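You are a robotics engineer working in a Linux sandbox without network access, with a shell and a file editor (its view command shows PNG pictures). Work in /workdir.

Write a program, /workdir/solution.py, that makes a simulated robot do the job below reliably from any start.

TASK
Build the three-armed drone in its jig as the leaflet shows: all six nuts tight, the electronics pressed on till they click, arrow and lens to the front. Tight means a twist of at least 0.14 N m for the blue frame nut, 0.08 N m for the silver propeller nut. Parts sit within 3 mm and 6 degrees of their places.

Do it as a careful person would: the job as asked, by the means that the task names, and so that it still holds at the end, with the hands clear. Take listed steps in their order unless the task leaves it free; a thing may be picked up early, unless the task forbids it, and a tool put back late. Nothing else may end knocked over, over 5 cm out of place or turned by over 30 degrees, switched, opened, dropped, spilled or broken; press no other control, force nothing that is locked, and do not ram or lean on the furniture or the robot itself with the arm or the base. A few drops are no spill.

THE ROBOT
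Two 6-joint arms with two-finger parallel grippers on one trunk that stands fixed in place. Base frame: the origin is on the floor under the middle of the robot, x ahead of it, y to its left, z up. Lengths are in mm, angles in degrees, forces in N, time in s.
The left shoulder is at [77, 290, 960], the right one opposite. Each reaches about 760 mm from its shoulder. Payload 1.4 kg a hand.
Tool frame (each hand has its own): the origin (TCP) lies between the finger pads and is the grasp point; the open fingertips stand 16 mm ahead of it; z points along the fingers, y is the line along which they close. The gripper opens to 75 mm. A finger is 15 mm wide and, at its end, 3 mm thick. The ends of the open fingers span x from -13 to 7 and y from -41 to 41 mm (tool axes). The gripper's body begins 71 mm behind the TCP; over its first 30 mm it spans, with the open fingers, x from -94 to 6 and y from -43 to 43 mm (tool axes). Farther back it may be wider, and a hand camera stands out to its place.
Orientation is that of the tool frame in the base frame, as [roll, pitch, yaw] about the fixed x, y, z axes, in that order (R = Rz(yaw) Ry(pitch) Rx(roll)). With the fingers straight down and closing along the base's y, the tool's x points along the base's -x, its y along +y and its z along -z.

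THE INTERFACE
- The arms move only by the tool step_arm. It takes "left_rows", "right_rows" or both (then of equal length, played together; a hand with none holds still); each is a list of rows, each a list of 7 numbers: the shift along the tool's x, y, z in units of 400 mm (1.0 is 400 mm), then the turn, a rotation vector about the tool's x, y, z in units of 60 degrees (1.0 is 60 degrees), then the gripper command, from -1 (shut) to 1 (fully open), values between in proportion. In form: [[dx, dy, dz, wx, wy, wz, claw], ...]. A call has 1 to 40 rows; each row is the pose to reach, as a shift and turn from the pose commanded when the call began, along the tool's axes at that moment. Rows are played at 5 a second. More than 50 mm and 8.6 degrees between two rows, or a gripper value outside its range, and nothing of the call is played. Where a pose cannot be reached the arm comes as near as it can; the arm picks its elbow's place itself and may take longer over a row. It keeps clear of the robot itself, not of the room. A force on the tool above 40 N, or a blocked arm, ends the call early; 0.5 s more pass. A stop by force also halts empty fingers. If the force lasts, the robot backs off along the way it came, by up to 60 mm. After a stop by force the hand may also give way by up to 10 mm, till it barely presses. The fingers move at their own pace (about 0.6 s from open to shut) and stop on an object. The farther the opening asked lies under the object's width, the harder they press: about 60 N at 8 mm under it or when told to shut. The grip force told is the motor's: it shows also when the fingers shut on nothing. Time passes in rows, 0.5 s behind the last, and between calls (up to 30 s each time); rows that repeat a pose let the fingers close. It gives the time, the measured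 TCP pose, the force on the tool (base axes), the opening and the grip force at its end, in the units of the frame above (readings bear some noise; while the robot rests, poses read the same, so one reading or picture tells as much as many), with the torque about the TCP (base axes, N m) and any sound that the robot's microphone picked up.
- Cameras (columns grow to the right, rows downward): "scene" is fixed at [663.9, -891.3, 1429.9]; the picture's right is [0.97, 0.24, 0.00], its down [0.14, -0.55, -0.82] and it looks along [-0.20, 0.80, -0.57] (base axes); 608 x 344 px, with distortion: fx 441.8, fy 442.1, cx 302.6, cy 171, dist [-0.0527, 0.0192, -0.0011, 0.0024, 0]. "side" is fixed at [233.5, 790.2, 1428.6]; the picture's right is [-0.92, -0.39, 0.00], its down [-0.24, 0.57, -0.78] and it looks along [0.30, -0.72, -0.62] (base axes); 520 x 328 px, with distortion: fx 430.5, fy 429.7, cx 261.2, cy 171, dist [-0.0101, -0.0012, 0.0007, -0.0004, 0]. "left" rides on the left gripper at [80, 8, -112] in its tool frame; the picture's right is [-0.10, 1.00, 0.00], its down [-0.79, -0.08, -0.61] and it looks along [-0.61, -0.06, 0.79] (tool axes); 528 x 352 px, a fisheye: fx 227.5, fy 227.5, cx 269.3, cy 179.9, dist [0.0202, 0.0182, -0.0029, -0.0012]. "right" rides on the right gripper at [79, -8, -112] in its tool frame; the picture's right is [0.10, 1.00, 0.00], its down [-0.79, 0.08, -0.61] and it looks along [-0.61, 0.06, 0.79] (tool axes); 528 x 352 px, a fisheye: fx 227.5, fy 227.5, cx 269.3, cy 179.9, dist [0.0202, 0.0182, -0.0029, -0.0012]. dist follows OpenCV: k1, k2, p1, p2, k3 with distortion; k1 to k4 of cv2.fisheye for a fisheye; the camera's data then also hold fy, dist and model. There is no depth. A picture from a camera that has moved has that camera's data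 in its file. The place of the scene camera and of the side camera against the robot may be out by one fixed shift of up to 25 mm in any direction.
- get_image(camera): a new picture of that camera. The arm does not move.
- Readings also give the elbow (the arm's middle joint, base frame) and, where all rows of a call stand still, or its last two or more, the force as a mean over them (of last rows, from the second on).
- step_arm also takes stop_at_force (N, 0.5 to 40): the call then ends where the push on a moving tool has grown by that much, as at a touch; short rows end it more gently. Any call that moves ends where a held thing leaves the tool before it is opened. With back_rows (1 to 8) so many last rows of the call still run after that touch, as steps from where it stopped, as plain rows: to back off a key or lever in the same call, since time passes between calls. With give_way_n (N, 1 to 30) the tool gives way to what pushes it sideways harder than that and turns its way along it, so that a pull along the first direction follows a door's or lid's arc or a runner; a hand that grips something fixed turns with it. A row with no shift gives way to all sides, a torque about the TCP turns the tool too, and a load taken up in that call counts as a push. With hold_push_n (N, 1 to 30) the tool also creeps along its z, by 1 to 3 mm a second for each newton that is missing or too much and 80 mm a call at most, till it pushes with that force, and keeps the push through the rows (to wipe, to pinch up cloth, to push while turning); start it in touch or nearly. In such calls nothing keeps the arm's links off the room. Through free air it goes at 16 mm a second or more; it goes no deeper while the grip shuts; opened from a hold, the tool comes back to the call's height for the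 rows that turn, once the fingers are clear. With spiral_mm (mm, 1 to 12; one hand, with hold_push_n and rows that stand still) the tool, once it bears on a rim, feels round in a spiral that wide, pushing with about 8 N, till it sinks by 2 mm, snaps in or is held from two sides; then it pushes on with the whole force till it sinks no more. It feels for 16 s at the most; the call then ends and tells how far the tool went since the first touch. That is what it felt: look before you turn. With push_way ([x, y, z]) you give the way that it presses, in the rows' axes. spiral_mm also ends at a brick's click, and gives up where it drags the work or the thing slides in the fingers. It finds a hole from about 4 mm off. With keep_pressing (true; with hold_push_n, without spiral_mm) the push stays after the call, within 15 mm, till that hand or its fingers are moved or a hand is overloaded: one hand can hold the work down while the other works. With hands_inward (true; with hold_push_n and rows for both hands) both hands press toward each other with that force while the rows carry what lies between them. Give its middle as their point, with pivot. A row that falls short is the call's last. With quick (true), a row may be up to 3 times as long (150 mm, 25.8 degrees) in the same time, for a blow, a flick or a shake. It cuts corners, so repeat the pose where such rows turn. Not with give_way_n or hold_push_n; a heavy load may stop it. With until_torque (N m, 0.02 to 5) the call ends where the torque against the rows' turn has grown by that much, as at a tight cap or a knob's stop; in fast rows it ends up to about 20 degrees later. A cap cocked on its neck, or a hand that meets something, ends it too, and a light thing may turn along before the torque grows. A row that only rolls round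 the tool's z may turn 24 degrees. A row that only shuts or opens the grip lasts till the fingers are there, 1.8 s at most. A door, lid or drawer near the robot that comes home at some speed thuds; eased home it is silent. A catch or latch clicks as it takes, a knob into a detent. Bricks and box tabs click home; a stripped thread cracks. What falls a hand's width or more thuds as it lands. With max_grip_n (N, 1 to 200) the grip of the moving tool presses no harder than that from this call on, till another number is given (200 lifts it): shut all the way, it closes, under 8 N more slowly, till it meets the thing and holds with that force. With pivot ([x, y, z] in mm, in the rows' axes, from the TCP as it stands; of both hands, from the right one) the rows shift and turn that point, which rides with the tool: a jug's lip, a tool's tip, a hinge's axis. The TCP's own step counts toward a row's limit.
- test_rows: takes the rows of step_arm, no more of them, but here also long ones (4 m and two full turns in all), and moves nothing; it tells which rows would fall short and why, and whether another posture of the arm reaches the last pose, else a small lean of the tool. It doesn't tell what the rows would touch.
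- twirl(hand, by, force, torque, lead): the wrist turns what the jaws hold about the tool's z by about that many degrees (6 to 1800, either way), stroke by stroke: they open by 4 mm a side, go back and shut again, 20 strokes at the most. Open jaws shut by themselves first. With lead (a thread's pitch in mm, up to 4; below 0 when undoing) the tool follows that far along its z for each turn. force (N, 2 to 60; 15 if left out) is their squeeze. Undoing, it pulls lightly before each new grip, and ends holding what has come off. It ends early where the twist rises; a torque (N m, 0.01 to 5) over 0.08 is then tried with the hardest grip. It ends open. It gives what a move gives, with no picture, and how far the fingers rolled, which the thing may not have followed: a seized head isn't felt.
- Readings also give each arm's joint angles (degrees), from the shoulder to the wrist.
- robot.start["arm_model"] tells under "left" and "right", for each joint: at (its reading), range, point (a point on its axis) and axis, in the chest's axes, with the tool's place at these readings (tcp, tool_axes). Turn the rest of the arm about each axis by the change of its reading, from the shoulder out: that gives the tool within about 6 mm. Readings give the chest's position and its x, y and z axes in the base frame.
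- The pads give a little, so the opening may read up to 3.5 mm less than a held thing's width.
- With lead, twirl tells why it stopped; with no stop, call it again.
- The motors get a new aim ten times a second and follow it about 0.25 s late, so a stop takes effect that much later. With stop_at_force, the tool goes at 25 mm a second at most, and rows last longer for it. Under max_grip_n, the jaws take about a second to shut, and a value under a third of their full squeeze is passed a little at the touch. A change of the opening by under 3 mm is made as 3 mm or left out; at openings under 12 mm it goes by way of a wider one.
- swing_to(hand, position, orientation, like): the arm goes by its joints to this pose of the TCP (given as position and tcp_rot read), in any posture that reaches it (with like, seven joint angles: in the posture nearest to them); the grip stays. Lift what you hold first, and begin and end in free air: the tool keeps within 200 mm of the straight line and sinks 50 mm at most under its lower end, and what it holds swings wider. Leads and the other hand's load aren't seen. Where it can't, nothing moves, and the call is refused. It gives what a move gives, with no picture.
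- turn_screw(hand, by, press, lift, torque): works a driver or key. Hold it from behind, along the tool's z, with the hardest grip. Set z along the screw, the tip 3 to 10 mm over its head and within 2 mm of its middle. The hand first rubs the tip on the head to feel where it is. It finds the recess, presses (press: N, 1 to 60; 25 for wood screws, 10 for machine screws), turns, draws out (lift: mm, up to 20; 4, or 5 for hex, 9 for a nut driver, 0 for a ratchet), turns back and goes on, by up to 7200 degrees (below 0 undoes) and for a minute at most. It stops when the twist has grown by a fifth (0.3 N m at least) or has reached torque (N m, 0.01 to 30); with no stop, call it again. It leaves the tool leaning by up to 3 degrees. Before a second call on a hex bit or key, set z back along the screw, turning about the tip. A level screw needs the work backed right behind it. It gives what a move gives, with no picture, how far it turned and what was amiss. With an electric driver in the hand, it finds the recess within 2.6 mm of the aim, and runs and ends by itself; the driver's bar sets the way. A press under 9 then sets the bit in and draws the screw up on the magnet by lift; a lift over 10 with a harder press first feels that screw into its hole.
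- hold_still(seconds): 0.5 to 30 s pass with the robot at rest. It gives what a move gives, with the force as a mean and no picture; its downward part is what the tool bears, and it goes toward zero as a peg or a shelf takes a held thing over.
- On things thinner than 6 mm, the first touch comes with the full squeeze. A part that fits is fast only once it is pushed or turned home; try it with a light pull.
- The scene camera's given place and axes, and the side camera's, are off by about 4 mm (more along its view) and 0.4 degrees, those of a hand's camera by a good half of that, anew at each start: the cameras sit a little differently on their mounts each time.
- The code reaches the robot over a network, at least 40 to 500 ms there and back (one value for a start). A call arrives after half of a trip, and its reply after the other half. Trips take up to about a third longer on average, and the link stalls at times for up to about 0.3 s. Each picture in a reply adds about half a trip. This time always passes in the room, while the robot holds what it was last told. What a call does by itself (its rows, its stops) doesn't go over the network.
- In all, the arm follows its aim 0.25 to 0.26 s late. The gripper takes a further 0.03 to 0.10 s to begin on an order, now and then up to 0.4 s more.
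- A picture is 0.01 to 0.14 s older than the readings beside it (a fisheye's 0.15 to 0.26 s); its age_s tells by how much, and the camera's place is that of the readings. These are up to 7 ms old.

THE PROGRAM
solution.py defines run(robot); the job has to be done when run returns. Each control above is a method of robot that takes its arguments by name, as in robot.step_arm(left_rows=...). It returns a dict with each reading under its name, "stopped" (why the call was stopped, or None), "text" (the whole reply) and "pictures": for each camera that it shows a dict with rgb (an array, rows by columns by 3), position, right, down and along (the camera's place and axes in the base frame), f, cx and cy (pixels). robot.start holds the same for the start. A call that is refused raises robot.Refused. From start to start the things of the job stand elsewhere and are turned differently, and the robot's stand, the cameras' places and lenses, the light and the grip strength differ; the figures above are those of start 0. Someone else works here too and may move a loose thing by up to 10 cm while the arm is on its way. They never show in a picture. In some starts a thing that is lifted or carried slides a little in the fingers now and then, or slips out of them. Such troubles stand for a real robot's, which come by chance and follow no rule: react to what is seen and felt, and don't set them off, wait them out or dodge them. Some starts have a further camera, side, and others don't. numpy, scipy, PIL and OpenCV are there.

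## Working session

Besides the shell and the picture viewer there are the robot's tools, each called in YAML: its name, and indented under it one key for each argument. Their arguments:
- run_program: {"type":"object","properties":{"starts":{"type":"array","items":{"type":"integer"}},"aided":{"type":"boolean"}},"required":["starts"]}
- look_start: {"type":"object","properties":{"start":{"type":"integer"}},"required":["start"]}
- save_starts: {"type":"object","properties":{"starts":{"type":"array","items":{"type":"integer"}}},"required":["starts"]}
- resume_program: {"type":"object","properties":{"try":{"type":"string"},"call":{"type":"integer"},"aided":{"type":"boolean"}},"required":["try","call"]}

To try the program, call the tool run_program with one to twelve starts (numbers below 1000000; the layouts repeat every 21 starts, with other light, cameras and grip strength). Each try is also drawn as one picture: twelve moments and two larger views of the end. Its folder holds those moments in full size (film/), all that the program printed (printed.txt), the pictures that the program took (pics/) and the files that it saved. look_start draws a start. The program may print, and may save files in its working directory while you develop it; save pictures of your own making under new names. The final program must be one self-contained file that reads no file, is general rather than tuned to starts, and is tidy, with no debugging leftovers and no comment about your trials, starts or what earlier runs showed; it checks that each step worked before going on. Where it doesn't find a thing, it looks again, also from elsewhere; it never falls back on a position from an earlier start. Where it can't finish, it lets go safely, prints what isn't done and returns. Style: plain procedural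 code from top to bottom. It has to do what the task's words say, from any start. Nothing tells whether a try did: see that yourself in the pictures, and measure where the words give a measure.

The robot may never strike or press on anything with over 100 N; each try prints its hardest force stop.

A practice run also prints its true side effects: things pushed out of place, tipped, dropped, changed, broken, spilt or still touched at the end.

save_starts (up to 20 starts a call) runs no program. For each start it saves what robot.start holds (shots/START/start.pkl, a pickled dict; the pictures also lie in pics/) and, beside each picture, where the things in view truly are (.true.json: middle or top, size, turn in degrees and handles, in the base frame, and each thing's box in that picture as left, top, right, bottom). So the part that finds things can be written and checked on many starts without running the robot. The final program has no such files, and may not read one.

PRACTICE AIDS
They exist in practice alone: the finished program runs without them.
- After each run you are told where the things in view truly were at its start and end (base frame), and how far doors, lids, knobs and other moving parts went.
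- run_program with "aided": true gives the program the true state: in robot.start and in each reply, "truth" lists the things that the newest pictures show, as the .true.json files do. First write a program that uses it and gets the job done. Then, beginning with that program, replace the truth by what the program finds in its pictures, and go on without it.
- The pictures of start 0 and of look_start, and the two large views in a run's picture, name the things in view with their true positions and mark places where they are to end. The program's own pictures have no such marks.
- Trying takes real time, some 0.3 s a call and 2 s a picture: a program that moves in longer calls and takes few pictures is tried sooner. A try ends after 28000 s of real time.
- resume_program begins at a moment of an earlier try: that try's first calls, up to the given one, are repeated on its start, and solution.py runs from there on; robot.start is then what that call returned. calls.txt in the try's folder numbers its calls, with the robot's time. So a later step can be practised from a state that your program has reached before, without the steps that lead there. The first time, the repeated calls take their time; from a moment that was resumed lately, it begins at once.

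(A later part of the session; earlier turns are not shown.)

run_program:
  starts: [0,1,2,4,5,6,8,9,13,14,17,18]
  aided: true

```text
start 0: the program ran to its end; ended at 2673 s after 1295 calls; force stops 0; side effects: none; picture: runs/039_start0/film.png
truly, at the start (base frame, mm): motor arm middle [349.0, -254.0, 764.0], turned -105.0 degrees; orange propeller middle [556.0, -216.0, 746.0], turned 111.0 degrees; motor arm middle [423.0, -230.0, 764.0], turned -88.0 degrees; orange propeller middle [608.0, -314.0, 746.0], turned -2.0 degrees; motor arm middle [469.0, -222.0, 764.0], turned -90.0 degrees; orange propeller middle [489.0, -362.0, 744.0], turned -12.0 degrees; upper frame plate middle [711.0, 297.0, 760.0], turned -105.0 degrees; blue frame nut middle [425.0, 155.0, 748.0], turned -6.0 degrees; blue frame nut middle [338.0, 118.0, 748.0], turned -95.0 degrees; blue frame nut middle [363.0, 173.0, 748.0], turned -94.0 degrees; silver propeller nut middle [536.0, -98.0, 751.0], turned -99.0 degrees; silver propeller nut middle [568.0, -138.0, 751.0], turned 36.0 degrees; silver propeller nut middle [678.0, 97.0, 751.0], turned 160.0 degrees; flight controller middle [410.0, 349.0, 749.0], turned 18.0 degrees; flight battery middle [443.0, 225.0, 751.0], turned -77.0 degrees; nose camera middle [348.0, -105.0, 752.0], turned 141.0 degrees
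truly, at the end (base frame, mm): motor arm middle [477.0, 100.0, 795.0], turned 88.0 degrees; orange propeller middle [621.0, 20.0, 804.0], turned -48.0 degrees; motor arm middle [570.0, 22.0, 795.0], turned -3.0 degrees; orange propeller middle [479.0, 150.0, 804.0], turned 50.0 degrees; motor arm middle [475.0, -51.0, 795.0], turned -90.0 degrees; orange propeller middle [475.0, -101.0, 804.0], turned 15.0 degrees; upper frame plate middle [468.0, 25.0, 801.0], turned -91.0 degrees; blue frame nut middle [475.0, -19.0, 792.0], turned -90.0 degrees; blue frame nut middle [539.0, 24.0, 792.0], turned 156.0 degrees; blue frame nut middle [476.0, 69.0, 792.0], turned -139.0 degrees; silver propeller nut middle [479.0, 150.0, 818.0], turned -91.0 degrees; silver propeller nut middle [475.0, -101.0, 818.0], turned 80.0 degrees; silver propeller nut middle [621.0, 20.0, 818.0], turned 141.0 degrees; flight controller middle [477.0, 25.0, 793.0], turned -91.0 degrees; flight battery middle [433.0, 26.0, 795.0], turned -92.0 degrees; nose camera middle [394.0, 32.0, 797.0], turned -91.0 degrees
Setback: the plate is not where it was.
Setback: the propeller nut is not on its seat.
Setback: the propeller nut is not where it was.
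The drone is built.

start 1: the program ran to its end; ended at 2739 s after 1339 calls; force stops 0; side effects: none; picture: runs/039_start1/film.png
truly, at the start (base frame, mm): motor arm middle [329.0, -199.0, 764.0], turned -82.0 degrees; orange propeller middle [506.0, -125.0, 746.0], turned -166.0 degrees; motor arm middle [395.0, -236.0, 764.0], turned -101.0 degrees; orange propeller middle [575.0, -191.0, 746.0], turned -20.0 degrees; motor arm middle [479.0, -223.0, 764.0], turned -83.0 degrees; orange propeller middle [513.0, -356.0, 745.0], turned 150.0 degrees; upper frame plate middle [428.0, 351.0, 764.0], turned 23.0 degrees; blue frame nut middle [327.0, 198.0, 748.0], turned -113.0 degrees; blue frame nut middle [329.0, 30.0, 748.0], turned -68.0 degrees; blue frame nut middle [388.0, 122.0, 748.0], turned -108.0 degrees; silver propeller nut middle [580.0, -58.0, 751.0], turned -80.0 degrees; silver propeller nut middle [608.0, -101.0, 751.0], turned -21.0 degrees; silver propeller nut middle [668.0, 4.0, 751.0], turned -54.0 degrees; flight controller middle [554.0, 268.0, 749.0], turned -74.0 degrees; flight battery middle [572.0, 165.0, 751.0], turned -56.0 degrees; nose camera middle [355.0, -49.0, 752.0], turned 174.0 degrees
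truly, at the end (base frame, mm): motor arm middle [571.0, 23.0, 795.0], turned -2.0 degrees; orange propeller middle [476.0, 150.0, 804.0], turned 74.0 degrees; motor arm middle [475.0, -51.0, 795.0], turned -90.0 degrees; orange propeller middle [621.0, 20.0, 804.0], turned 129.0 degrees; motor arm middle [476.0, 100.0, 795.0], turned 90.0 degrees; orange propeller middle [475.0, -101.0, 804.0], turned -159.0 degrees; upper frame plate middle [468.0, 25.0, 801.0], turned -90.0 degrees; blue frame nut middle [476.0, 69.0, 792.0], turned 168.0 degrees; blue frame nut middle [539.0, 24.0, 792.0], turned 151.0 degrees; blue frame nut middle [475.0, -19.0, 792.0], turned 156.0 degrees; silver propeller nut middle [475.0, -102.0, 818.0], turned -80.0 degrees; silver propeller nut middle [476.0, 150.0, 818.0], turned -1.0 degrees; silver propeller nut middle [621.0, 20.0, 818.0], turned -152.0 degrees; flight controller middle [477.0, 25.0, 793.0], turned -91.0 degrees; flight battery middle [433.0, 25.0, 795.0], turned -90.0 degrees; nose camera middle [394.0, 31.0, 797.0], turned -90.0 degrees
Setback: the frame nut does not go onto its seat.
Setback: the propeller nut does not go onto its seat.
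The drone is built.

start 2: the program ran to its end; ended at 1561 s after 809 calls; force stops 0; side effects: none; picture: runs/039_start2/film.png
truly, at the start (base frame, mm): motor arm middle [342.0, -163.0, 764.0], turned -89.0 degrees; orange propeller middle [517.0, -132.0, 746.0], turned -171.0 degrees; motor arm middle [407.0, -227.0, 764.0], turned -90.0 degrees; orange propeller middle [424.0, -345.0, 746.0], turned -21.0 degrees; motor arm middle [532.0, -231.0, 764.0], turned -75.0 degrees; orange propeller middle [687.0, -94.0, 746.0], turned 47.0 degrees; upper frame plate middle [428.0, 247.0, 764.0], turned -2.0 degrees; blue frame nut middle [383.0, 99.0, 748.0], turned -58.0 degrees; blue frame nut middle [317.0, 142.0, 748.0], turned -95.0 degrees; blue frame nut middle [352.0, -4.0, 748.0], turned -77.0 degrees; silver propeller nut middle [586.0, -25.0, 751.0], turned -84.0 degrees; silver propeller nut middle [546.0, -63.0, 751.0], turned -124.0 degrees; silver propeller nut middle [610.0, -114.0, 751.0], turned -92.0 degrees; flight controller middle [616.0, 340.0, 749.0], turned -139.0 degrees; flight battery middle [659.0, 129.0, 751.0], turned -133.0 degrees; nose camera middle [532.0, 136.0, 752.0], turned -163.0 degrees
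truly, at the end (base frame, mm): motor arm middle [571.0, 23.0, 795.0], turned -2.0 degrees; orange propeller middle [355.0, -39.0, 746.0], turned -159.0 degrees; motor arm middle [476.0, -51.0, 795.0], turned -88.0 degrees; orange propeller middle [424.0, -345.0, 746.0], turned -21.0 degrees; motor arm middle [478.0, 100.0, 795.0], turned 87.0 degrees; orange propeller middle [687.0, -94.0, 746.0], turned 47.0 degrees; upper frame plate middle [468.0, 25.0, 801.0], turned -91.0 degrees; blue frame nut middle [476.0, 69.0, 792.0], turned -161.0 degrees; blue frame nut middle [539.0, 24.0, 792.0], turned 141.0 degrees; blue frame nut middle [475.0, -19.0, 792.0], turned -152.0 degrees; silver propeller nut middle [400.0, 141.0, 751.0], turned -41.0 degrees; silver propeller nut middle [546.0, -63.0, 751.0], turned -124.0 degrees; silver propeller nut middle [610.0, -114.0, 751.0], turned -92.0 degrees; flight controller middle [477.0, 25.0, 793.0], turned -90.0 degrees; flight battery middle [433.0, 25.0, 795.0], turned -90.0 degrees; nose camera middle [395.0, 32.0, 797.0], turned -90.0 degrees
Setback: the arm is not where it was.
Setback: the frame nut does not get tight.
Setback: the fingers did not close on the propeller.
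Setback: the fingers did not close on the propeller.
Setback: the fingers stop on something beside the propeller.
Setback: the fingers stop on something beside the propeller.
Setback: the fingers stop on something beside the propeller.
Not fitted: propeller, propeller, propeller, propeller nut, propeller nut, propeller nut.

start 4: the program ran to its end; ended at 2554 s after 1360 calls; force stops 0; side effects: none; picture: runs/039_start4/film.png
truly, at the start (base frame, mm): motor arm middle [337.0, -318.0, 764.0], turned -106.0 degrees; orange propeller middle [671.0, -255.0, 746.0], turned -139.0 degrees; motor arm middle [406.0, -285.0, 764.0], turned -91.0 degrees; orange propeller middle [742.0, -330.0, 744.0], turned 12.0 degrees; motor arm middle [463.0, -323.0, 764.0], turned -84.0 degrees; orange propeller middle [520.0, -276.0, 746.0], turned 104.0 degrees; upper frame plate middle [407.0, 200.0, 766.0], turned -46.0 degrees; blue frame nut middle [387.0, 74.0, 748.0], turned 141.0 degrees; blue frame nut middle [325.0, 38.0, 748.0], turned -83.0 degrees; blue frame nut middle [373.0, -82.0, 748.0], turned -26.0 degrees; silver propeller nut middle [599.0, -130.0, 751.0], turned -105.0 degrees; silver propeller nut middle [575.0, -212.0, 751.0], turned -91.0 degrees; silver propeller nut middle [542.0, -165.0, 751.0], turned 99.0 degrees; flight controller middle [618.0, 36.0, 749.0], turned -86.0 degrees; flight battery middle [590.0, 168.0, 751.0], turned 148.0 degrees; nose camera middle [469.0, -423.0, 752.0], turned 71.0 degrees
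truly, at the end (base frame, mm): motor arm middle [570.0, -74.0, 795.0], turned 2.0 degrees; orange propeller middle [476.0, -201.0, 804.0], turned -132.0 degrees; motor arm middle [475.0, -151.0, 795.0], turned -89.0 degrees; orange propeller middle [620.0, -73.0, 804.0], turned 46.0 degrees; motor arm middle [475.0, 0.0, 795.0], turned 91.0 degrees; orange propeller middle [474.0, 51.0, 804.0], turned -92.0 degrees; upper frame plate middle [468.0, -75.0, 801.0], turned -90.0 degrees; blue frame nut middle [475.0, -31.0, 792.0], turned -120.0 degrees; blue frame nut middle [475.0, -119.0, 792.0], turned -85.0 degrees; blue frame nut middle [539.0, -75.0, 792.0], turned -120.0 degrees; silver propeller nut middle [474.0, 50.0, 818.0], turned -45.0 degrees; silver propeller nut middle [575.0, -212.0, 751.0], turned -91.0 degrees; silver propeller nut middle [554.0, -221.0, 750.0], turned 69.0 degrees; flight controller middle [477.0, -75.0, 793.0], turned -90.0 degrees; flight battery middle [433.0, -75.0, 795.0], turned 90.0 degrees; nose camera middle [394.0, -70.0, 797.0], turned -90.0 degrees
Setback: the propeller nut is not on its seat.
Setback: the fingers did not close on the propeller nut.
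Setback: the propeller nut does not go onto its seat.
Setback: the propeller nut is not on its seat.
Setback: the fingers did not close on the propeller nut.
Not fitted: propeller nut, propeller nut.

start 5: the program ran to its end; ended at 2363 s after 1127 calls; force stops 0; side effects: none; picture: runs/039_start5/film.png
truly, at the start (base frame, mm): motor arm middle [341.0, -192.0, 764.0], turned -95.0 degrees; orange propeller middle [698.0, -22.0, 746.0], turned 149.0 degrees; motor arm middle [427.0, -256.0, 764.0], turned -86.0 degrees; orange propeller middle [556.0, -315.0, 746.0], turned -118.0 degrees; motor arm middle [484.0, -236.0, 764.0], turned 93.0 degrees; orange propeller middle [665.0, -188.0, 746.0], turned 4.0 degrees; upper frame plate middle [402.0, 331.0, 766.0], turned -23.0 degrees; blue frame nut middle [371.0, 153.0, 748.0], turned -96.0 degrees; blue frame nut middle [330.0, 96.0, 748.0], turned -170.0 degrees; blue frame nut middle [359.0, 51.0, 748.0], turned -85.0 degrees; silver propeller nut middle [577.0, -60.0, 751.0], turned -7.0 degrees; silver propeller nut middle [574.0, -105.0, 751.0], turned -117.0 degrees; silver propeller nut middle [661.0, 49.0, 751.0], turned -81.0 degrees; flight controller middle [328.0, -66.0, 749.0], turned -177.0 degrees; flight battery middle [678.0, 121.0, 751.0], turned 168.0 degrees; nose camera middle [410.0, -151.0, 752.0], turned 77.0 degrees
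truly, at the end (base frame, mm): motor arm middle [571.0, 25.0, 795.0], turned 0.0 degrees; orange propeller middle [713.0, 21.0, 744.0], turned 171.0 degrees; motor arm middle [476.0, -51.0, 795.0], turned -88.0 degrees; orange propeller middle [478.0, -102.0, 804.0], turned -166.0 degrees; motor arm middle [477.0, 100.0, 795.0], turned 88.0 degrees; orange propeller middle [478.0, 150.0, 804.0], turned 43.0 degrees; upper frame plate middle [468.0, 25.0, 801.0], turned -90.0 degrees; blue frame nut middle [476.0, 69.0, 792.0], turned 178.0 degrees; blue frame nut middle [475.0, -19.0, 792.0], turned 57.0 degrees; blue frame nut middle [539.0, 24.0, 792.0], turned 175.0 degrees; silver propeller nut middle [577.0, -60.0, 751.0], turned -7.0 degrees; silver propeller nut middle [574.0, -105.0, 751.0], turned -117.0 degrees; silver propeller nut middle [417.0, 99.0, 751.0], turned -19.0 degrees; flight controller middle [477.0, 25.0, 793.0], turned -91.0 degrees; flight battery middle [433.0, 25.0, 795.0], turned 89.0 degrees; nose camera middle [394.0, 31.0, 797.0], turned -90.0 degrees
Setback: no way to reach the propeller.
Setback: no way to reach the propeller.
Setback: no way to reach the propeller.
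Setback: no way to reach the propeller.
Setback: no way to reach the propeller.
Not fitted: propeller, propeller nut, propeller nut, propeller nut.

start 6: the program ran to its end; ended at 3599 s after 1668 calls; force stops 0; side effects: none; picture: runs/039_start6/film.png
truly, at the start (base frame, mm): motor arm middle [341.0, -222.0, 764.0], turned -93.0 degrees; orange propeller middle [525.0, -308.0, 746.0], turned 94.0 degrees; motor arm middle [420.0, -147.0, 764.0], turned -90.0 degrees; orange propeller middle [712.0, -122.0, 744.0], turned -86.0 degrees; motor arm middle [464.0, -212.0, 764.0], turned -91.0 degrees; orange propeller middle [704.0, 54.0, 744.0], turned 125.0 degrees; upper frame plate middle [423.0, 366.0, 761.0], turned -176.0 degrees; blue frame nut middle [419.0, 111.0, 748.0], turned -88.0 degrees; blue frame nut middle [352.0, 124.0, 748.0], turned 79.0 degrees; blue frame nut middle [385.0, 74.0, 748.0], turned -15.0 degrees; silver propeller nut middle [524.0, -69.0, 751.0], turned -155.0 degrees; silver propeller nut middle [591.0, -123.0, 751.0], turned 15.0 degrees; silver propeller nut middle [622.0, -88.0, 751.0], turned -82.0 degrees; flight controller middle [569.0, 318.0, 749.0], turned 132.0 degrees; flight battery middle [574.0, 255.0, 751.0], turned -173.0 degrees; nose camera middle [547.0, 125.0, 752.0], turned 35.0 degrees
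truly, at the end (base frame, mm): motor arm middle [570.0, 23.0, 795.0], turned -2.0 degrees; orange propeller middle [477.0, 150.0, 804.0], turned -137.0 degrees; motor arm middle [476.0, 100.0, 795.0], turned 88.0 degrees; orange propeller middle [478.0, -101.0, 804.0], turned 166.0 degrees; motor arm middle [476.0, -51.0, 795.0], turned -88.0 degrees; orange propeller middle [620.0, 22.0, 804.0], turned 133.0 degrees; upper frame plate middle [467.0, 25.0, 801.0], turned -90.0 degrees; blue frame nut middle [475.0, -19.0, 792.0], turned -166.0 degrees; blue frame nut middle [474.0, 69.0, 792.0], turned 8.0 degrees; blue frame nut middle [539.0, 25.0, 792.0], turned -34.0 degrees; silver propeller nut middle [477.0, 150.0, 818.0], turned -36.0 degrees; silver propeller nut middle [478.0, -101.0, 818.0], turned 46.0 degrees; silver propeller nut middle [620.0, 22.0, 818.0], turned -107.0 degrees; flight controller middle [476.0, 25.0, 793.0], turned -90.0 degrees; flight battery middle [432.0, 24.0, 795.0], turned 90.0 degrees; nose camera middle [393.0, 30.0, 797.0], turned -91.0 degrees
Setback: the frame nut does not get tight.
Setback: the fingers stop on something beside the GPS.
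Setback: the fingers stop on something beside the GPS.
Setback: no way to reach the propeller.
Setback: the propeller nut is not on its seat.
Setback: the propeller nut is not where it was.
Setback: the propeller nut does not go onto its seat.
Setback: the propeller nut does not get tight.
Setback: the propeller nut does not get tight.
Not fitted: propeller nut.

start 8: the program ran to its end; ended at 922 s after 461 calls; force stops 0; side effects: none; picture: runs/039_start8/film.png
truly, at the start (base frame, mm): motor arm middle [491.0, -201.0, 764.0], turned -38.0 degrees; orange propeller middle [674.0, -184.0, 744.0], turned 84.0 degrees; motor arm middle [557.0, -174.0, 764.0], turned -46.0 degrees; orange propeller middle [698.0, 43.0, 746.0], turned -53.0 degrees; motor arm middle [579.0, -98.0, 764.0], turned -54.0 degrees; orange propeller middle [391.0, -86.0, 746.0], turned 90.0 degrees; upper frame plate middle [264.0, 424.0, 760.0], turned -49.0 degrees; blue frame nut middle [181.0, 111.0, 748.0], turned -44.0 degrees; blue frame nut middle [303.0, 3.0, 748.0], turned -65.0 degrees; blue frame nut middle [261.0, -23.0, 748.0], turned -13.0 degrees; silver propeller nut middle [523.0, 26.0, 751.0], turned -44.0 degrees; silver propeller nut middle [579.0, -7.0, 751.0], turned -42.0 degrees; silver propeller nut middle [595.0, 135.0, 751.0], turned -77.0 degrees; flight controller middle [431.0, 197.0, 749.0], turned -127.0 degrees; flight battery middle [397.0, 269.0, 751.0], turned 0.0 degrees; nose camera middle [252.0, 126.0, 752.0], turned -87.0 degrees
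truly, at the end (base frame, mm): motor arm middle [335.0, 125.0, 795.0], turned 135.0 degrees; orange propeller middle [674.0, -184.0, 744.0], turned 84.0 degrees; motor arm middle [442.0, 16.0, 795.0], turned -46.0 degrees; orange propeller middle [698.0, 43.0, 746.0], turned -53.0 degrees; motor arm middle [457.0, 138.0, 795.0], turned 44.0 degrees; orange propeller middle [391.0, -86.0, 746.0], turned 90.0 degrees; upper frame plate middle [384.0, 66.0, 801.0], turned -45.0 degrees; blue frame nut middle [181.0, 111.0, 748.0], turned -44.0 degrees; blue frame nut middle [358.0, 102.0, 792.0], turned 37.0 degrees; blue frame nut middle [420.0, 40.0, 792.0], turned 176.0 degrees; silver propeller nut middle [382.0, 173.0, 751.0], turned -86.0 degrees; silver propeller nut middle [579.0, -7.0, 751.0], turned -42.0 degrees; silver propeller nut middle [595.0, 135.0, 751.0], turned -77.0 degrees; flight controller middle [431.0, 197.0, 749.0], turned -127.0 degrees; flight battery middle [397.0, 269.0, 751.0], turned 0.0 degrees; nose camera middle [252.0, 126.0, 752.0], turned -87.0 degrees
Setback: the fingers stop on something beside the frame nut.
Setback: the frame nut is not where it was.
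Setback: the fingers stop on something beside the frame nut.
Setback: the fingers stop on something beside the frame nut.
Setback: the fingers stop on something beside the frame nut.
Setback: the fingers stop on something beside the frame nut.
Not fitted: frame nut, battery, controller, camera, receiver, antenna, GPS, propeller, propeller, propeller, propeller nut, propeller nut, propeller nut.

start 9: the program ran to its end; ended at 4102 s after 1898 calls; force stops 0; side effects: none; picture: runs/039_start9/film.png
truly, at the start (base frame, mm): motor arm middle [330.0, -243.0, 764.0], turned -98.0 degrees; orange propeller middle [690.0, 20.0, 746.0], turned 77.0 degrees; motor arm middle [404.0, -283.0, 764.0], turned -97.0 degrees; orange propeller middle [422.0, -424.0, 746.0], turned -3.0 degrees; motor arm middle [475.0, -274.0, 764.0], turned -76.0 degrees; orange propeller middle [609.0, -264.0, 746.0], turned 44.0 degrees; upper frame plate middle [433.0, 240.0, 768.0], turned -90.0 degrees; blue frame nut middle [380.0, 116.0, 748.0], turned 117.0 degrees; blue frame nut middle [350.0, -22.0, 748.0], turned -71.0 degrees; blue frame nut middle [392.0, 57.0, 748.0], turned -102.0 degrees; silver propeller nut middle [552.0, -141.0, 751.0], turned 19.0 degrees; silver propeller nut middle [588.0, -169.0, 751.0], turned -75.0 degrees; silver propeller nut middle [620.0, -131.0, 751.0], turned -56.0 degrees; flight controller middle [602.0, 51.0, 749.0], turned -86.0 degrees; flight battery middle [717.0, 289.0, 750.0], turned 58.0 degrees; nose camera middle [532.0, 82.0, 752.0], turned -114.0 degrees
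truly, at the end (base frame, mm): motor arm middle [572.0, -28.0, 795.0], turned -3.0 degrees; orange propeller middle [622.0, -31.0, 804.0], turned -166.0 degrees; motor arm middle [476.0, -102.0, 795.0], turned -89.0 degrees; orange propeller middle [476.0, -152.0, 804.0], turned 32.0 degrees; motor arm middle [477.0, 50.0, 795.0], turned 89.0 degrees; orange propeller middle [478.0, 100.0, 804.0], turned 44.0 degrees; upper frame plate middle [468.0, -26.0, 801.0], turned -90.0 degrees; blue frame nut middle [476.0, 19.0, 792.0], turned 52.0 degrees; blue frame nut middle [539.0, -26.0, 792.0], turned -111.0 degrees; blue frame nut middle [475.0, -69.0, 792.0], turned -137.0 degrees; silver propeller nut middle [477.0, -152.0, 818.0], turned 79.0 degrees; silver propeller nut middle [399.0, 169.0, 751.0], turned -99.0 degrees; silver propeller nut middle [478.0, 100.0, 818.0], turned -42.0 degrees; flight controller middle [477.0, -26.0, 793.0], turned -91.0 degrees; flight battery middle [433.0, -26.0, 795.0], turned 89.0 degrees; nose camera middle [394.0, -20.0, 797.0], turned -90.0 degrees
Setback: the receiver does not go onto its seat.
Setback: the receiver does not go onto its seat.
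Not all of the electronics were heard to click.
Setback: the propeller nut is not where it was.
Setback: the propeller nut does not go onto its seat.
Setback: the propeller nut does not go onto its seat.
Setback: the propeller nut cannot be brought within easy reach.
Setback: the fingers did not close on the propeller nut.
Setback: the propeller nut is not on its seat.
Setback: the propeller nut is not where it was.
Setback: the propeller nut is not where it was.
Not fitted: propeller nut.

start 13: the program ran to its end; ended at 2774 s after 1387 calls; force stops 0; side effects: none; picture: runs/039_start13/film.png
truly, at the start (base frame, mm): motor arm middle [328.0, -279.0, 764.0], turned -83.0 degrees; orange propeller middle [441.0, -214.0, 746.0], turned 1.0 degrees; motor arm middle [407.0, -306.0, 764.0], turned -77.0 degrees; orange propeller middle [700.0, -328.0, 745.0], turned 27.0 degrees; motor arm middle [532.0, -285.0, 764.0], turned -92.0 degrees; orange propeller middle [522.0, -468.0, 744.0], turned 170.0 degrees; upper frame plate middle [519.0, 273.0, 760.0], turned 25.0 degrees; blue frame nut middle [382.0, 5.0, 748.0], turned -44.0 degrees; blue frame nut middle [383.0, -93.0, 748.0], turned -96.0 degrees; blue frame nut middle [338.0, -1.0, 748.0], turned -108.0 degrees; silver propeller nut middle [613.0, -141.0, 751.0], turned -70.0 degrees; silver propeller nut middle [590.0, -263.0, 751.0], turned -121.0 degrees; silver propeller nut middle [650.0, -124.0, 751.0], turned 106.0 degrees; flight controller middle [699.0, -41.0, 749.0], turned -40.0 degrees; flight battery middle [550.0, 122.0, 751.0], turned -48.0 degrees; nose camera middle [340.0, -136.0, 752.0], turned 1.0 degrees
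truly, at the end (base frame, mm): motor arm middle [571.0, -77.0, 795.0], turned -2.0 degrees; orange propeller middle [479.0, 50.0, 804.0], turned -18.0 degrees; motor arm middle [477.0, 0.0, 795.0], turned 87.0 degrees; orange propeller middle [621.0, -79.0, 804.0], turned 127.0 degrees; motor arm middle [475.0, -151.0, 795.0], turned -89.0 degrees; orange propeller middle [476.0, -201.0, 804.0], turned -105.0 degrees; upper frame plate middle [467.0, -76.0, 801.0], turned -91.0 degrees; blue frame nut middle [474.0, -119.0, 792.0], turned 172.0 degrees; blue frame nut middle [539.0, -76.0, 792.0], turned 77.0 degrees; blue frame nut middle [475.0, -31.0, 792.0], turned -167.0 degrees; silver propeller nut middle [621.0, -79.0, 818.0], turned -99.0 degrees; silver propeller nut middle [479.0, 50.0, 818.0], turned -91.0 degrees; silver propeller nut middle [476.0, -201.0, 818.0], turned 172.0 degrees; flight controller middle [476.0, -76.0, 793.0], turned -90.0 degrees; flight battery middle [432.0, -75.0, 795.0], turned -91.0 degrees; nose camera middle [394.0, -69.0, 797.0], turned -90.0 degrees
Setback: the drone does not look as it should.
Setback: the drone does not look as it should.
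Setback: the propeller nut does not go onto its seat.
Setback: the propeller nut does not go onto its seat.
The drone is built.

start 14: the program ran to its end; ended at 3024 s after 1458 calls; force stops 0; side effects: none; picture: runs/039_start14/film.png
truly, at the start (base frame, mm): motor arm middle [339.0, -146.0, 764.0], turned -107.0 degrees; orange propeller middle [431.0, -346.0, 746.0], turned 158.0 degrees; motor arm middle [404.0, -226.0, 764.0], turned -88.0 degrees; orange propeller middle [564.0, -170.0, 746.0], turned -166.0 degrees; motor arm middle [473.0, -204.0, 764.0], turned -93.0 degrees; orange propeller middle [680.0, 92.0, 746.0], turned 111.0 degrees; upper frame plate middle [515.0, 336.0, 765.0], turned -4.0 degrees; blue frame nut middle [342.0, 170.0, 748.0], turned -112.0 degrees; blue frame nut middle [390.0, 147.0, 748.0], turned 54.0 degrees; blue frame nut middle [356.0, -53.0, 748.0], turned -78.0 degrees; silver propeller nut middle [536.0, -105.0, 751.0], turned -73.0 degrees; silver propeller nut middle [647.0, -105.0, 751.0], turned -68.0 degrees; silver propeller nut middle [656.0, -63.0, 751.0], turned -77.0 degrees; flight controller middle [655.0, -194.0, 749.0], turned 117.0 degrees; flight battery middle [678.0, 224.0, 751.0], turned 105.0 degrees; nose camera middle [705.0, -63.0, 750.0], turned -37.0 degrees
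truly, at the end (base frame, mm): motor arm middle [476.0, -51.0, 795.0], turned -88.0 degrees; orange propeller middle [477.0, -101.0, 804.0], turned -175.0 degrees; motor arm middle [478.0, 100.0, 795.0], turned 87.0 degrees; orange propeller middle [480.0, 150.0, 804.0], turned -138.0 degrees; motor arm middle [570.0, 25.0, 795.0], turned 2.0 degrees; orange propeller middle [621.0, 27.0, 804.0], turned 31.0 degrees; upper frame plate middle [468.0, 25.0, 801.0], turned -91.0 degrees; blue frame nut middle [475.0, 69.0, 792.0], turned -163.0 degrees; blue frame nut middle [539.0, 24.0, 792.0], turned -48.0 degrees; blue frame nut middle [474.0, -19.0, 792.0], turned 1.0 degrees; silver propeller nut middle [410.0, 69.0, 750.0], turned -56.0 degrees; silver propeller nut middle [478.0, -101.0, 818.0], turned -35.0 degrees; silver propeller nut middle [481.0, 150.0, 818.0], turned -76.0 degrees; flight controller middle [477.0, 25.0, 793.0], turned -91.0 degrees; flight battery middle [433.0, 26.0, 795.0], turned 89.0 degrees; nose camera middle [394.0, 33.0, 797.0], turned -91.0 degrees
Setback: the propeller nut is not on its seat.
Setback: the propeller nut is not where it was.
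Setback: the propeller nut is not where it was.
Setback: no upright propeller nut is to be seen.
Setback: no upright propeller nut is to be seen.
Setback: the propeller nut is not where it was.
Setback: the propeller nut is not where it was.
Setback: no upright propeller nut is to be seen.
Not fitted: propeller nut.

start 17: the program ran to its end; ended at 2285 s after 970 calls; force stops 0; side effects: none; picture: runs/039_start17/film.png
truly, at the start (base frame, mm): motor arm middle [375.0, -192.0, 764.0], turned -97.0 degrees; orange propeller middle [736.0, -125.0, 746.0], turned 179.0 degrees; motor arm middle [444.0, -150.0, 764.0], turned -85.0 degrees; orange propeller middle [619.0, -250.0, 746.0], turned -121.0 degrees; motor arm middle [541.0, -218.0, 764.0], turned -96.0 degrees; orange propeller middle [747.0, -12.0, 746.0], turned 68.0 degrees; upper frame plate middle [498.0, 390.0, 765.0], turned 133.0 degrees; blue frame nut middle [386.0, 240.0, 748.0], turned -110.0 degrees; blue frame nut middle [475.0, 182.0, 748.0], turned -77.0 degrees; blue frame nut middle [457.0, 227.0, 748.0], turned -169.0 degrees; silver propeller nut middle [587.0, -17.0, 751.0], turned -65.0 degrees; silver propeller nut middle [511.0, -89.0, 751.0], turned -83.0 degrees; silver propeller nut middle [644.0, 9.0, 751.0], turned -55.0 degrees; flight controller middle [594.0, -86.0, 749.0], turned -170.0 degrees; flight battery middle [646.0, 290.0, 751.0], turned -120.0 degrees; nose camera middle [384.0, 74.0, 752.0], turned 117.0 degrees
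truly, at the end (base frame, mm): motor arm middle [524.0, -1.0, 795.0], turned -92.0 degrees; orange propeller middle [523.0, -52.0, 804.0], turned 178.0 degrees; motor arm middle [526.0, 150.0, 795.0], turned 88.0 degrees; orange propeller middle [528.0, 200.0, 804.0], turned -16.0 degrees; motor arm middle [621.0, 74.0, 795.0], turned -2.0 degrees; orange propeller middle [751.0, -11.0, 745.0], turned 34.0 degrees; upper frame plate middle [518.0, 75.0, 801.0], turned -90.0 degrees; blue frame nut middle [589.0, 75.0, 792.0], turned 87.0 degrees; blue frame nut middle [525.0, 119.0, 792.0], turned -130.0 degrees; blue frame nut middle [526.0, 31.0, 792.0], turned 104.0 degrees; silver propeller nut middle [446.0, 150.0, 751.0], turned -50.0 degrees; silver propeller nut middle [406.0, 26.0, 751.0], turned 38.0 degrees; silver propeller nut middle [487.0, 267.0, 751.0], turned 1.0 degrees; flight controller middle [527.0, 75.0, 793.0], turned -90.0 degrees; flight battery middle [483.0, 74.0, 795.0], turned -89.0 degrees; nose camera middle [444.0, 80.0, 797.0], turned -90.0 degrees
Setback: the receiver is not where it was.
Setback: no way to reach the propeller.
Setback: no way to reach the propeller.
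Setback: no way to reach the propeller.
Setback: no way to reach the propeller.
Setback: no way to reach the propeller.
Not fitted: propeller, propeller nut, propeller nut, propeller nut.

start 18: the program did not end by itself; ended at 532 s after 217 calls; force stops 0; side effects: none; picture: runs/039_start18/film.png
truly, at the start (base frame, mm): motor arm middle [461.0, 86.0, 764.0], turned -32.0 degrees; orange propeller middle [659.0, 272.0, 746.0], turned -41.0 degrees; motor arm middle [557.0, 104.0, 764.0], turned -46.0 degrees; orange propeller middle [802.0, 248.0, 746.0], turned 152.0 degrees; motor arm middle [629.0, 195.0, 764.0], turned -18.0 degrees; orange propeller middle [705.0, 93.0, 746.0], turned -143.0 degrees; upper frame plate middle [122.0, 518.0, 760.0], turned 151.0 degrees; blue frame nut middle [246.0, 357.0, 748.0], turned -16.0 degrees; blue frame nut middle [331.0, 184.0, 748.0], turned -59.0 degrees; blue frame nut middle [266.0, 279.0, 748.0], turned -71.0 degrees; silver propeller nut middle [473.0, 435.0, 751.0], turned -40.0 degrees; silver propeller nut middle [551.0, 366.0, 751.0], turned -48.0 degrees; silver propeller nut middle [565.0, 451.0, 751.0], turned -25.0 degrees; flight controller middle [295.0, 337.0, 749.0], turned 148.0 degrees; flight battery middle [340.0, 524.0, 751.0], turned 53.0 degrees; nose camera middle [353.0, 232.0, 752.0], turned 73.0 degrees
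truly, at the end (base frame, mm): motor arm middle [371.0, 372.0, 795.0], turned 135.0 degrees; orange propeller middle [659.0, 272.0, 746.0], turned -41.0 degrees; motor arm middle [478.0, 264.0, 795.0], turned -45.0 degrees; orange propeller middle [299.0, 627.0, 746.0], turned -91.0 degrees; motor arm middle [493.0, 386.0, 795.0], turned 45.0 degrees; orange propeller middle [705.0, 93.0, 746.0], turned -143.0 degrees; upper frame plate middle [122.0, 518.0, 760.0], turned 151.0 degrees; blue frame nut middle [246.0, 357.0, 748.0], turned -16.0 degrees; blue frame nut middle [331.0, 184.0, 748.0], turned -59.0 degrees; blue frame nut middle [266.0, 279.0, 748.0], turned -71.0 degrees; silver propeller nut middle [414.0, 410.0, 751.0], turned 21.0 degrees; silver propeller nut middle [551.0, 366.0, 751.0], turned -48.0 degrees; silver propeller nut middle [566.0, 518.0, 749.0], turned -22.0 degrees; flight controller middle [295.0, 337.0, 749.0], turned 148.0 degrees; flight battery middle [340.0, 524.0, 751.0], turned 53.0 degrees; nose camera middle [374.0, 148.0, 752.0], turned -30.0 degrees
Setback: the propeller nut is not where it was.
```

```bash
cd /workdir; python dev/sm.py 039 0 1 2 4 | cut -c1-330; tail -5 runs/039_start18/printed.txt; tail -5 runs/039_start18/log.txt; ls runs/039_start18
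```

```text
== 039_start0  hard prop nut R2(stage)
 0@66 t142: arm R3(stage) arm L4~...... ck0.77
 1@118 t241: arm R4..... ck0.75
 2@149 t287: arm L-2.... ck0.69
 3@177 t338: plate L0 [!plate is not where it was 180] plate L-10(stage){0,0,50,2.5} plate R1..... ck0.69
 4@233 t441: frame nut L3...... ck0.78 stroke L195 2235 free 0.01 [ 0.01 -0.01 0.21 0.29 0.26] ck0.8
 5@303 t589: frame nut L2................. ck0.83 stroke R195 2240 free 0.03 [0.13 0.17 0.24 0.13 0.37] ck0.57
 6@415 t814: frame nut L1..... ck0.74 stroke L75 2235 free 0.04 [0.04 0.01 0.2 0.28 0.34] ck0.81
 7@522 t1026: battery L1~...~.ppp <snap 554>p ck0.74
 8@559 t1093: controller L-2...pppp <snap 591>p ck0.84
 9@596 t1169: camera L2....pppp <snap 634>p ck0.57
 10@641 t1266: receiver L-6(stage)~ receiver L-2~...ppp <snap 685>p ck0.73
 11@690 t1376: antenna R3......pppp <snap 729>p ck0.67
 12@736 t1465: GPS R-2~~.~.~....ppp <snap 772> <blocked 772>p ck0.69
 13@778 t1539: prop R-4~..... ck0.77
 14@809 t1601: prop R-1...... ck0.89
 15@849 t1674: prop R2(stage) prop L-5..... ck0.83
 16@898 t1785: prop nut L1..... ck0.11 ck0.11 ck0.11 ck0.11 [!propeller nut is not on its seat 938] prop nut L3 [!propeller nut is not where it was 940] prop nut L3...~.~......~....~. ck0.46 stroke L195 2195 free 0.04 [ 0.05 0.06 -0.07 0.17 0.19] ck0.84 ck0.47
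 17@1044 t2103: prop nut R2~.~..~......~.~. ck0.78 stroke R195 2425 free 0.03 [0.09 0.15 0.05 0.09 0.16] ck0.86 ck0.15 ck0.4
 18@1148 t2347: prop nut L1................ ck0.24 ck0.24 ck0.37 ck0.47 stroke L105 2260 free 0.02 [ 0.04 0.06 -0.03 0.17 0.15] ck0.56 ck0.26 ck0.26 ck0.33 ck0.47
 TIME 3319.62 cpu 196.16 sim 2673.3
== 039_start1  hard prop R-2(stage) hard prop nut R-9(stage){0,45,52,5.5}
 0@99 t218: arm R-6.... ck0.65
 1@128 t273: arm R2.... ck0.69
 2@156 t319: arm L0.... ck0.73
 3@186 t378: plate L2.... ck0.73
 4@214 t431: frame nut L3.... ck0.89 stroke L195 2265 free 0.04 [-0.02 0.18 0.24 0.06 0.25] ck0.9
 5@282 t589: frame nut L2..... ck0.78 stroke R195 2270 free 0.03 [0.06 0.02 0.23 0.24 0.27] ck0.49
 6@364 t767: frame nut L1....................... [!frame nut does not go onto its seat 447] frame nut L1...... ck0.78 stroke L65 2235 free 0.04 [0.03 0.11 0.04 0.38 0.29] ck0.72
 7@577 t1150: battery L0~...pppp <snap 607>p ck0.76
 8@612 t1212: controller L-2....ppppp <snap 646>p ck0.93
 9@651 t1285: camera L2...pppp <snap 686>p ck0.68
 10@693 t1372: receiver R-4..~~.ppp <blocked 722>p. ck0.83 TOPppp <snap 739>p
 11@741 t1465: antenna L3......pppp <snap 781>p ck0.69
 12@788 t1546: GPS L1~......pppp <snap 827>p ck0.72
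 13@832 t1622: prop L-1~..... ck0.79
 14@865 t1685: prop R-2..... ck0.92
 15@900 t1750: prop R1(stage) prop L-5.... ck0.8
 16@944 t1848: prop nut L2...~.........~.......... [!propeller nut does not go onto its seat 1028] prop nut R-1..... ck0.54 stroke L195 2200 free 0.04 [ 0.02 0.01 -0.04 0.18 0.15] ck0.83 ck0.46
 17@1110 t2210: prop nut R1...... ck0.62 stroke R195 2290 free 0.03 [0.13 0.08 0.02 0.09 0.21] ck0.79 ck0.81 ck0.81 ck0.85 ck0.42
 18@1200 t2415: prop nut, tipped by (0, 90, 0) L-19(stage){0,90,0)left-19.45False(0,180,54,2.5} prop nut L0..... ck0.3 ck0.32 ck0.62 stroke L105 2235 free 0.04 [-0.05 0.13 0.2 0.01 0.2 ] ck0.6 ck0.48
 TIME 3207.37 cpu 202.18 sim 2738.9
== 039_start2  hard prop nut R1(stage) hard prop R2(stage)
 0@78 t174: arm R-3 [!arm is not where it was 80] arm R-6..... ck0.73
 1@117 t247: arm R2..... ck0.81
 2@148 t296: arm L0... ck0.75
 3@175 t347: plate L0..... ck0.74
 4@206 t402: frame nut L3..... ck0.94 stroke L195 2245 free 0.02 [0.22 0.25 0.19 0.19 0.24] ck0.94
 5@275 t549: frame nut L2~....... ck0.84 stroke R195 2325 free 0.04 [0.33 0.13 0.23 0.23 0.34] ck0.68
 6@352 t710: frame nut L1...... ck0.8 stroke L65 [!frame nut does not get tight 461] stroke L65 195 free 0.00 [-0.01 0.22 0.33 0.17 0.29] ck0.68
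 7@481 t943: battery L-2.......ppp <snap 525>p ck0.69
 8@530 t1022: controller L-2...ppppp <snap 561>p ck0.94
 9@566 t1085: camera L2...pppp <snap 605>p ck0.53
 10@612 t1175: receiver L-2~...ppp <snap 643>p ck0.79
 11@648 t1237: antenna L4........pppp <snap 693>p ck0.74
 12@700 t1329: GPS L-2.....pppp <snap 734>p ck0.77
 13@739 t1392: prop L-2 [!fingers did not close on propeller 751] prop L-2 [!fingers did not close on propeller 770] prop L-2 [!fingers stop on something beside propeller 782] prop L-2 [!fingers stop on something beside propeller 794] prop L-2 [!fingers stop on something beside propeller 806]
 TIME 1946.54 cpu 109.97 sim 1560.7
== 039_start4  GPS, tipped by (0, 54, 0) R-19(stage){0,54,0)right-18.83False(15,210,54,7.5} GPS, tipped by (0, 90, 0) R5(stage) GPS, tipped by (0, 90, 0) R-8(stage) hard receiver L-27(stage){2,165,54,2.5} hard prop nut R1(stage) hard controller L1(stage)
 0@182 t417: arm R1..... ck0.75
 1@212 t470: arm R4.... ck0.81
 2@240 t515: arm R4(stage) arm R0~..... ck0.73
 3@286 t598: plate L3................ ck0.74
 4@352 t698: frame nut L2..... ck0.69 stroke R195 2455 free 0.04 [0.05 0.08 0.03 0.64 0.58] ck0.36 ck0.55
 5@440 t868: frame nut R4~....... ck0.79 stroke R195 2215 free 0.04 [0.04 0.01 0.18 0.25 0.28] ck0.65
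 6@512 t1009: frame nut L-4~~~.~..... ck0.8 stroke R90 2150 free 0.04 [0.04 0.01 0.31 0.17 0.28] ck0.83
 7@611 t1195: battery L0~...pp <snap 641>p ck0.71
 8@646 t1255: controller R-2....pppp <snap 679>p ck0.94
 9@684 t1318: camera R5(stage) camera R2..ppp <snap 732>p ck0.56
 10@739 t1433: receiver R-2...pppp <snap 769>p ck0.73
 11@774 t1497: antenna L4 <blocked 790>.........ppp <snap 826>p ck0.72
 12@833 t1595: GPS R4....pppp <snap 864>p ck0.78
 13@869 t1657: prop R-3..... ck0.77
 14@902 t1715: prop R-5~... ck0.77
 15@927 t1760: prop R-9(stage){0,0,52,4} prop R-6................. ck0.71
 16@1019 t1924: prop nut L2~....... ck0.66 stroke L195 2695 free 0.06 [0.04 0.01 0.07 0.18 0.19] ck0.73 ck0.78 ck0.61
 17@1142 t2166: prop nut R2~.~.... ck0.22 ck0.22 ck0.22 ck0.22 [!propeller nut is not on its seat 1180] prop nut R3 [!fingers did not close on propeller nut 1189] prop nut R3~..........~...~......... [!propeller nut does not go onto its seat 1274] prop nut, tipped by (0, 90, 0) R-20(stage){0,90,0)right-19.93False(0,180,54,2.5}~ 
 TIME 3048.82 cpu 241.65 sim 2553.5
Setback: the propeller nut is not where it was.
    sight [0.76 0.8 ] [942. 902.] [-0.42 -0.63 -0.53 -0.06 -0.22 -0.06] [-0.01 -0.15 -0.13 -0.05 -0.06  0.08]
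    drone [-0.32 -0.36  0.04  0.01  0.2  -0.14]
CHECK arm 0.76 [-0.69 -0.1  -0.72 -0.26  0.95 -0.02]
   TRUTH motor arm [96.   -1.28 52.  ] [128.0, 27.0, 44.0] -0.22 {'tilt': 0, 'foot_top_z': [773.0, 817.0]}
DUMP seat3 217 t 530.4
calls.txt
film
film.png
held0_141.pkl
held1_168.pkl
held2_199.pkl
log.txt
pics
printed.txt
seat0_117.pkl
seat1_156.pkl
seat2_189.pkl
seat3_217.pkl
solution.py
```

```bash
cd /workdir
python dev/sm.py 039 5 6 8 9 | cut -c1-420; (dmesg 2>/dev/null | tail -5); cat /sys/fs/cgroup/memory.events 2>/dev/null; cat /sys/fs/cgroup/memory.max 2>/dev/null; cat /sys/fs/cgroup/memory.peak 2>/dev/null; free -m; df -h /workdir | tail -1
```

```text
== 039_start5  hard COMB hard prop nut L-1(stage) hard prop R-19(stage){4,0,50,2.5} hard prop R-20(stage){4,0,50,2.5} hard prop R-20(stage){4,0,50,2.5}
 0@207 t435: arm R-2...... ck0.69
 1@240 t489: arm R2.... ck0.84
 2@268 t534: arm L0..... ck0.75
 3@299 t592: plate L0..... ck0.81
 4@330 t653: frame nut L3..... ck0.79 stroke L195 2235 free 0.03 [0.02 0.11 0.03 0.36 0.25] ck0.88
 5@399 t813: frame nut L2........... ck0.82 stroke R195 2305 free 0.03 [0.05 0.09 0.01 0.51 0.55] ck0.58
 6@499 t1025: frame nut L1..... ck0.82 stroke L75 2250 free 0.04 [-0.03 0.15 0.19 0.28 0.36] ck0.75
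 7@607 t1240: battery L-1...pppp <snap 640>p ck0.79
 8@645 t1312: controller L-2..pppp <snap 672>p ck0.98
 9@677 t1375: camera R5(stage) camera L2...ppp <snap 728>p ck0.73
 10@735 t1509: receiver L-2~....pp <snap 766>p ck0.8
 11@771 t1580: antenna L1....pppp <snap 808>p ck0.64
 12@815 t1668: GPS R3~.....pppp <snap 849>p ck0.78
 13@854 t1741: prop R-4~..................~. ck0.79
 14@929 t1881: prop R-1.... ck0.89
 15@959 t1944: prop R-23(stage){4,0,50,2.5} prop R-23(stage){4,0,50,2.5} prop R-23(stage){4,0,50,2.5} prop R-30(stage){4,-15,50,2.5} [!no way to reach propeller 1126] [!no way to reach propeller 1126] [!no way to reach propeller 1126] [!no way to reach propeller 1126] [!no way to reach propeller 1126]
 TIME 2620.69 cpu 190.1 sim 2363.2
== 039_start6  hard prop nut R2(stage) hard COMB
 0@74 t182: arm R4(stage) arm L3... ck0.72
 1@116 t273: arm R2..... ck0.7
 2@147 t327: arm L0.... ck0.74
 3@177 t388: plate L0..... ck0.74
 4@208 t449: frame nut L3.... ck0.89 stroke L195 2225 free 0.02 [0.05 0.04 0.17 0.28 0.27] ck0.74
 5@272 t598: frame nut L2...... ck0.87 stroke R195 2235 free 0.04 [-0.03 0.06 -0.02 0.29 0.35] ck0.52
 6@350 t769: frame nut L1~...... ck0.76 stroke L55 [!frame nut does not get tight 477] stroke L60 150 free 0.06 [0.15 0.13 0.32 0.16 0.29] ck0.65
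 7@497 t1039: battery L0....pppp <snap 530>p ck0.7
 8@535 t1110: controller L4(stage) controller R-2...pppp <snap 583>p ck0.85
 9@588 t1226: camera L4(stage) camera R2...ppp <snap 639>p ck0.54
 10@646 t1351: receiver R-3........pppp <snap 695>p ck0.72
 11@700 t1451: antenna L2....pppp <snap 735>p ck0.69
 12@742 t1532: GPS L3 [!fingers stop on something beside GPS 749] GPS L3 [!fingers stop on something beside GPS 765] GPS L3...........pppp <snap 828>p ck0.72
 13@833 t1722: prop R-6~........ ck0.69
 14@873 t1801: prop R-17(stage){1,-45,50,4} prop R-1.... ck0.91
 15@918 t1903: prop L-19(stage){5,195,50,2.5} prop L-19(stage){5,195,50,2.5} prop L-19(stage){5,195,50,2.5} prop L-23(stage){5,195,50,2.5} [!no way to reach propeller 1084] COMB prop L-21(stage){5,180,50,2.5} prop L-23(stage){5,195,50,2.5} prop L-25(stage){5,180,52,2.5} prop L-5~..... ck0.84
 16@1224 t2606: prop nut L1~..~.. ck0.42 stroke L195 2245 free 0.04 [ 0.06 0.04 -0.04 0.18 0.15] ck0.86 ck0.42
 17@1298 t2802: prop nut R1...~.. ck0.64 stroke R195 2245 free 0.04 [0.1 0.12 0.05 0.15 0.17] ck0.87 ck0.9 ck0.9 ck0.9 ck0.48
 18@1379 t3006: prop nut R0......... ck0.17 ck0.17 ck0.17 ck0.17 [!propeller nut is not on its seat 1428] prop nut L0 [!propeller nut is not where it was 1431] prop nut R-1.............~........ [!propeller nut does not go onto its seat 1512] prop nut R-4~..................... ck0.49 stroke L100 <left the tool 1649> [!propeller nut does not get tight 1650] stroke L105 <left the tool 1664> [!propeller nut does not get
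 TIME 3779.54 cpu 283.16 sim 3599.0
== 039_start8  hard prop nut L2(stage)
 0@126 t261: arm R2..... ck0.69
 1@157 t320: arm R0..... ck0.68
 2@190 t380: arm L-7.... ck0.7
 3@222 t440: plate L3~.... ck0.7
 4@251 t499: frame nut L3~....... ck0.78 stroke L195 2235 free 0.03 [ 0.04 0.11 -0.01 0.41 0.41] ck0.78
 5@326 t669: frame nut L4 [!fingers stop on something beside frame nut 335] frame nut L4..~. ck0.83 stroke L195 2225 free 0.04 [-0.01 -0.02 0.26 0.23 0.31] ck0.73
 6@405 t860: frame nut L4 [!frame nut is not where it was 408] frame nut L4 [!fingers stop on something beside frame nut 421] <blocked 424> frame nut L4 [!fingers stop on something beside frame nut 435] frame nut L4 [!fingers stop on something beside frame nut 446] <blocked 449> frame nut L4 <blocked 452> [!fingers stop on something beside frame nut 460]
 TIME 1129.43 cpu 71.58 sim 922.3
== 039_start9  hard COMB
 0@60 t131: arm R1... ck0.68
 1@85 t181: arm R2....... ck0.81
 2@122 t237: arm L0...... ck0.74
 3@162 t304: plate L5.... ck0.79
 4@190 t349: frame nut L2.... ck0.86 stroke L195 2240 free 0.04 [ 0.11 -0.01 0.18 0.39 0.47] ck0.79
 5@257 t487: frame nut R2.... ck0.85 stroke R195 2310 free 0.03 [0.12 0.21 0.28 0.21 0.28] ck0.5
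 6@341 t677: frame nut R1.... ck0.77 stroke R65 2295 free 0.03 [0.01 0.14 0.17 0.41 0.3 ] ck0.73
 7@458 t903: battery L-3~..... <snap 494>. ck0.7
 8@500 t987: controller L-5...ppp <snap 531>p ck0.95
 9@536 t1056: camera L1..~. <blocked 567>ppppp <snap 574>p ck0.75
 10@581 t1145: receiver L-2................ [!receiver does not go onto its seat 665] receiver L-2~............... [!receiver does not go onto its seat 753] receiver L-2...~.pppppppp <blocked 799>p. ck0.42 TOPpppppp <blocked 819>p TOPpppppp <blocked 833>p TOP <blocked 844>pppppppppp TOPpppppppppp TOPpppppppppp
 11@893 t1775: antenna L4.....ppppp <snap 931>p ck0.76
 12@938 t1862: GPS L3......pppp <snap 977>p ck0.85
 13@982 t1943: prop R-3~.... ck0.77
 14@1014 t2010: prop R-1... ck0.88
 15@1041 t2065: prop L-8(stage) prop R-5~..... ck0.73
 16@1090 t2178: prop nut R1~... ck0.73 stroke L195 2270 free 0.04 [0.11 0.1 0.01 0.13 0.18] ck0.75 ck0.57
 17@1156 t2350: prop nut R2 [!propeller nut is not where it was 1159] prop nut R1~~...~.......~.~.......... [!propeller nut does not go onto its seat 1252] prop nut R1................... [!propeller nut does not go onto its seat 1336] prop nut R0.... ck0.57 stroke R195 2235 free 0.03 [-0.08 0.15 0.01 0.14 0.17] ck0.82 ck0.82 ck0.82 ck0.86 ck0.49
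 18@1420 t2900: prop nut, tipped by (0, 90, 0) R3(stage)~ prop nut, tipped by (0, 90, 0) L3(stage)~ prop nut, tipped by (0, 90, 0) R-1(stage) prop nut, tipped by (0, 90, 0) R4(stage) prop nut, tipped by (0, 90, 0) R4(stage) prop nut, tipped by (0, 90, 0) R4(stage) prop nut, tipped by (0, 90, 0) R5(stage) prop nut, tipped by (0, 90, 0) R5(stage) [!propeller nut cannot be brought within easy reach 1633] prop nut, tippe
 TIME 4727.49 cpu 320.02 sim 4101.8
               total        used        free      shared  buff/cache   available
Mem:            3984         365        3135          13         724        3618
Swap:              0           0           0
/dev/vda        252G  6.9G   75G   9% /
```

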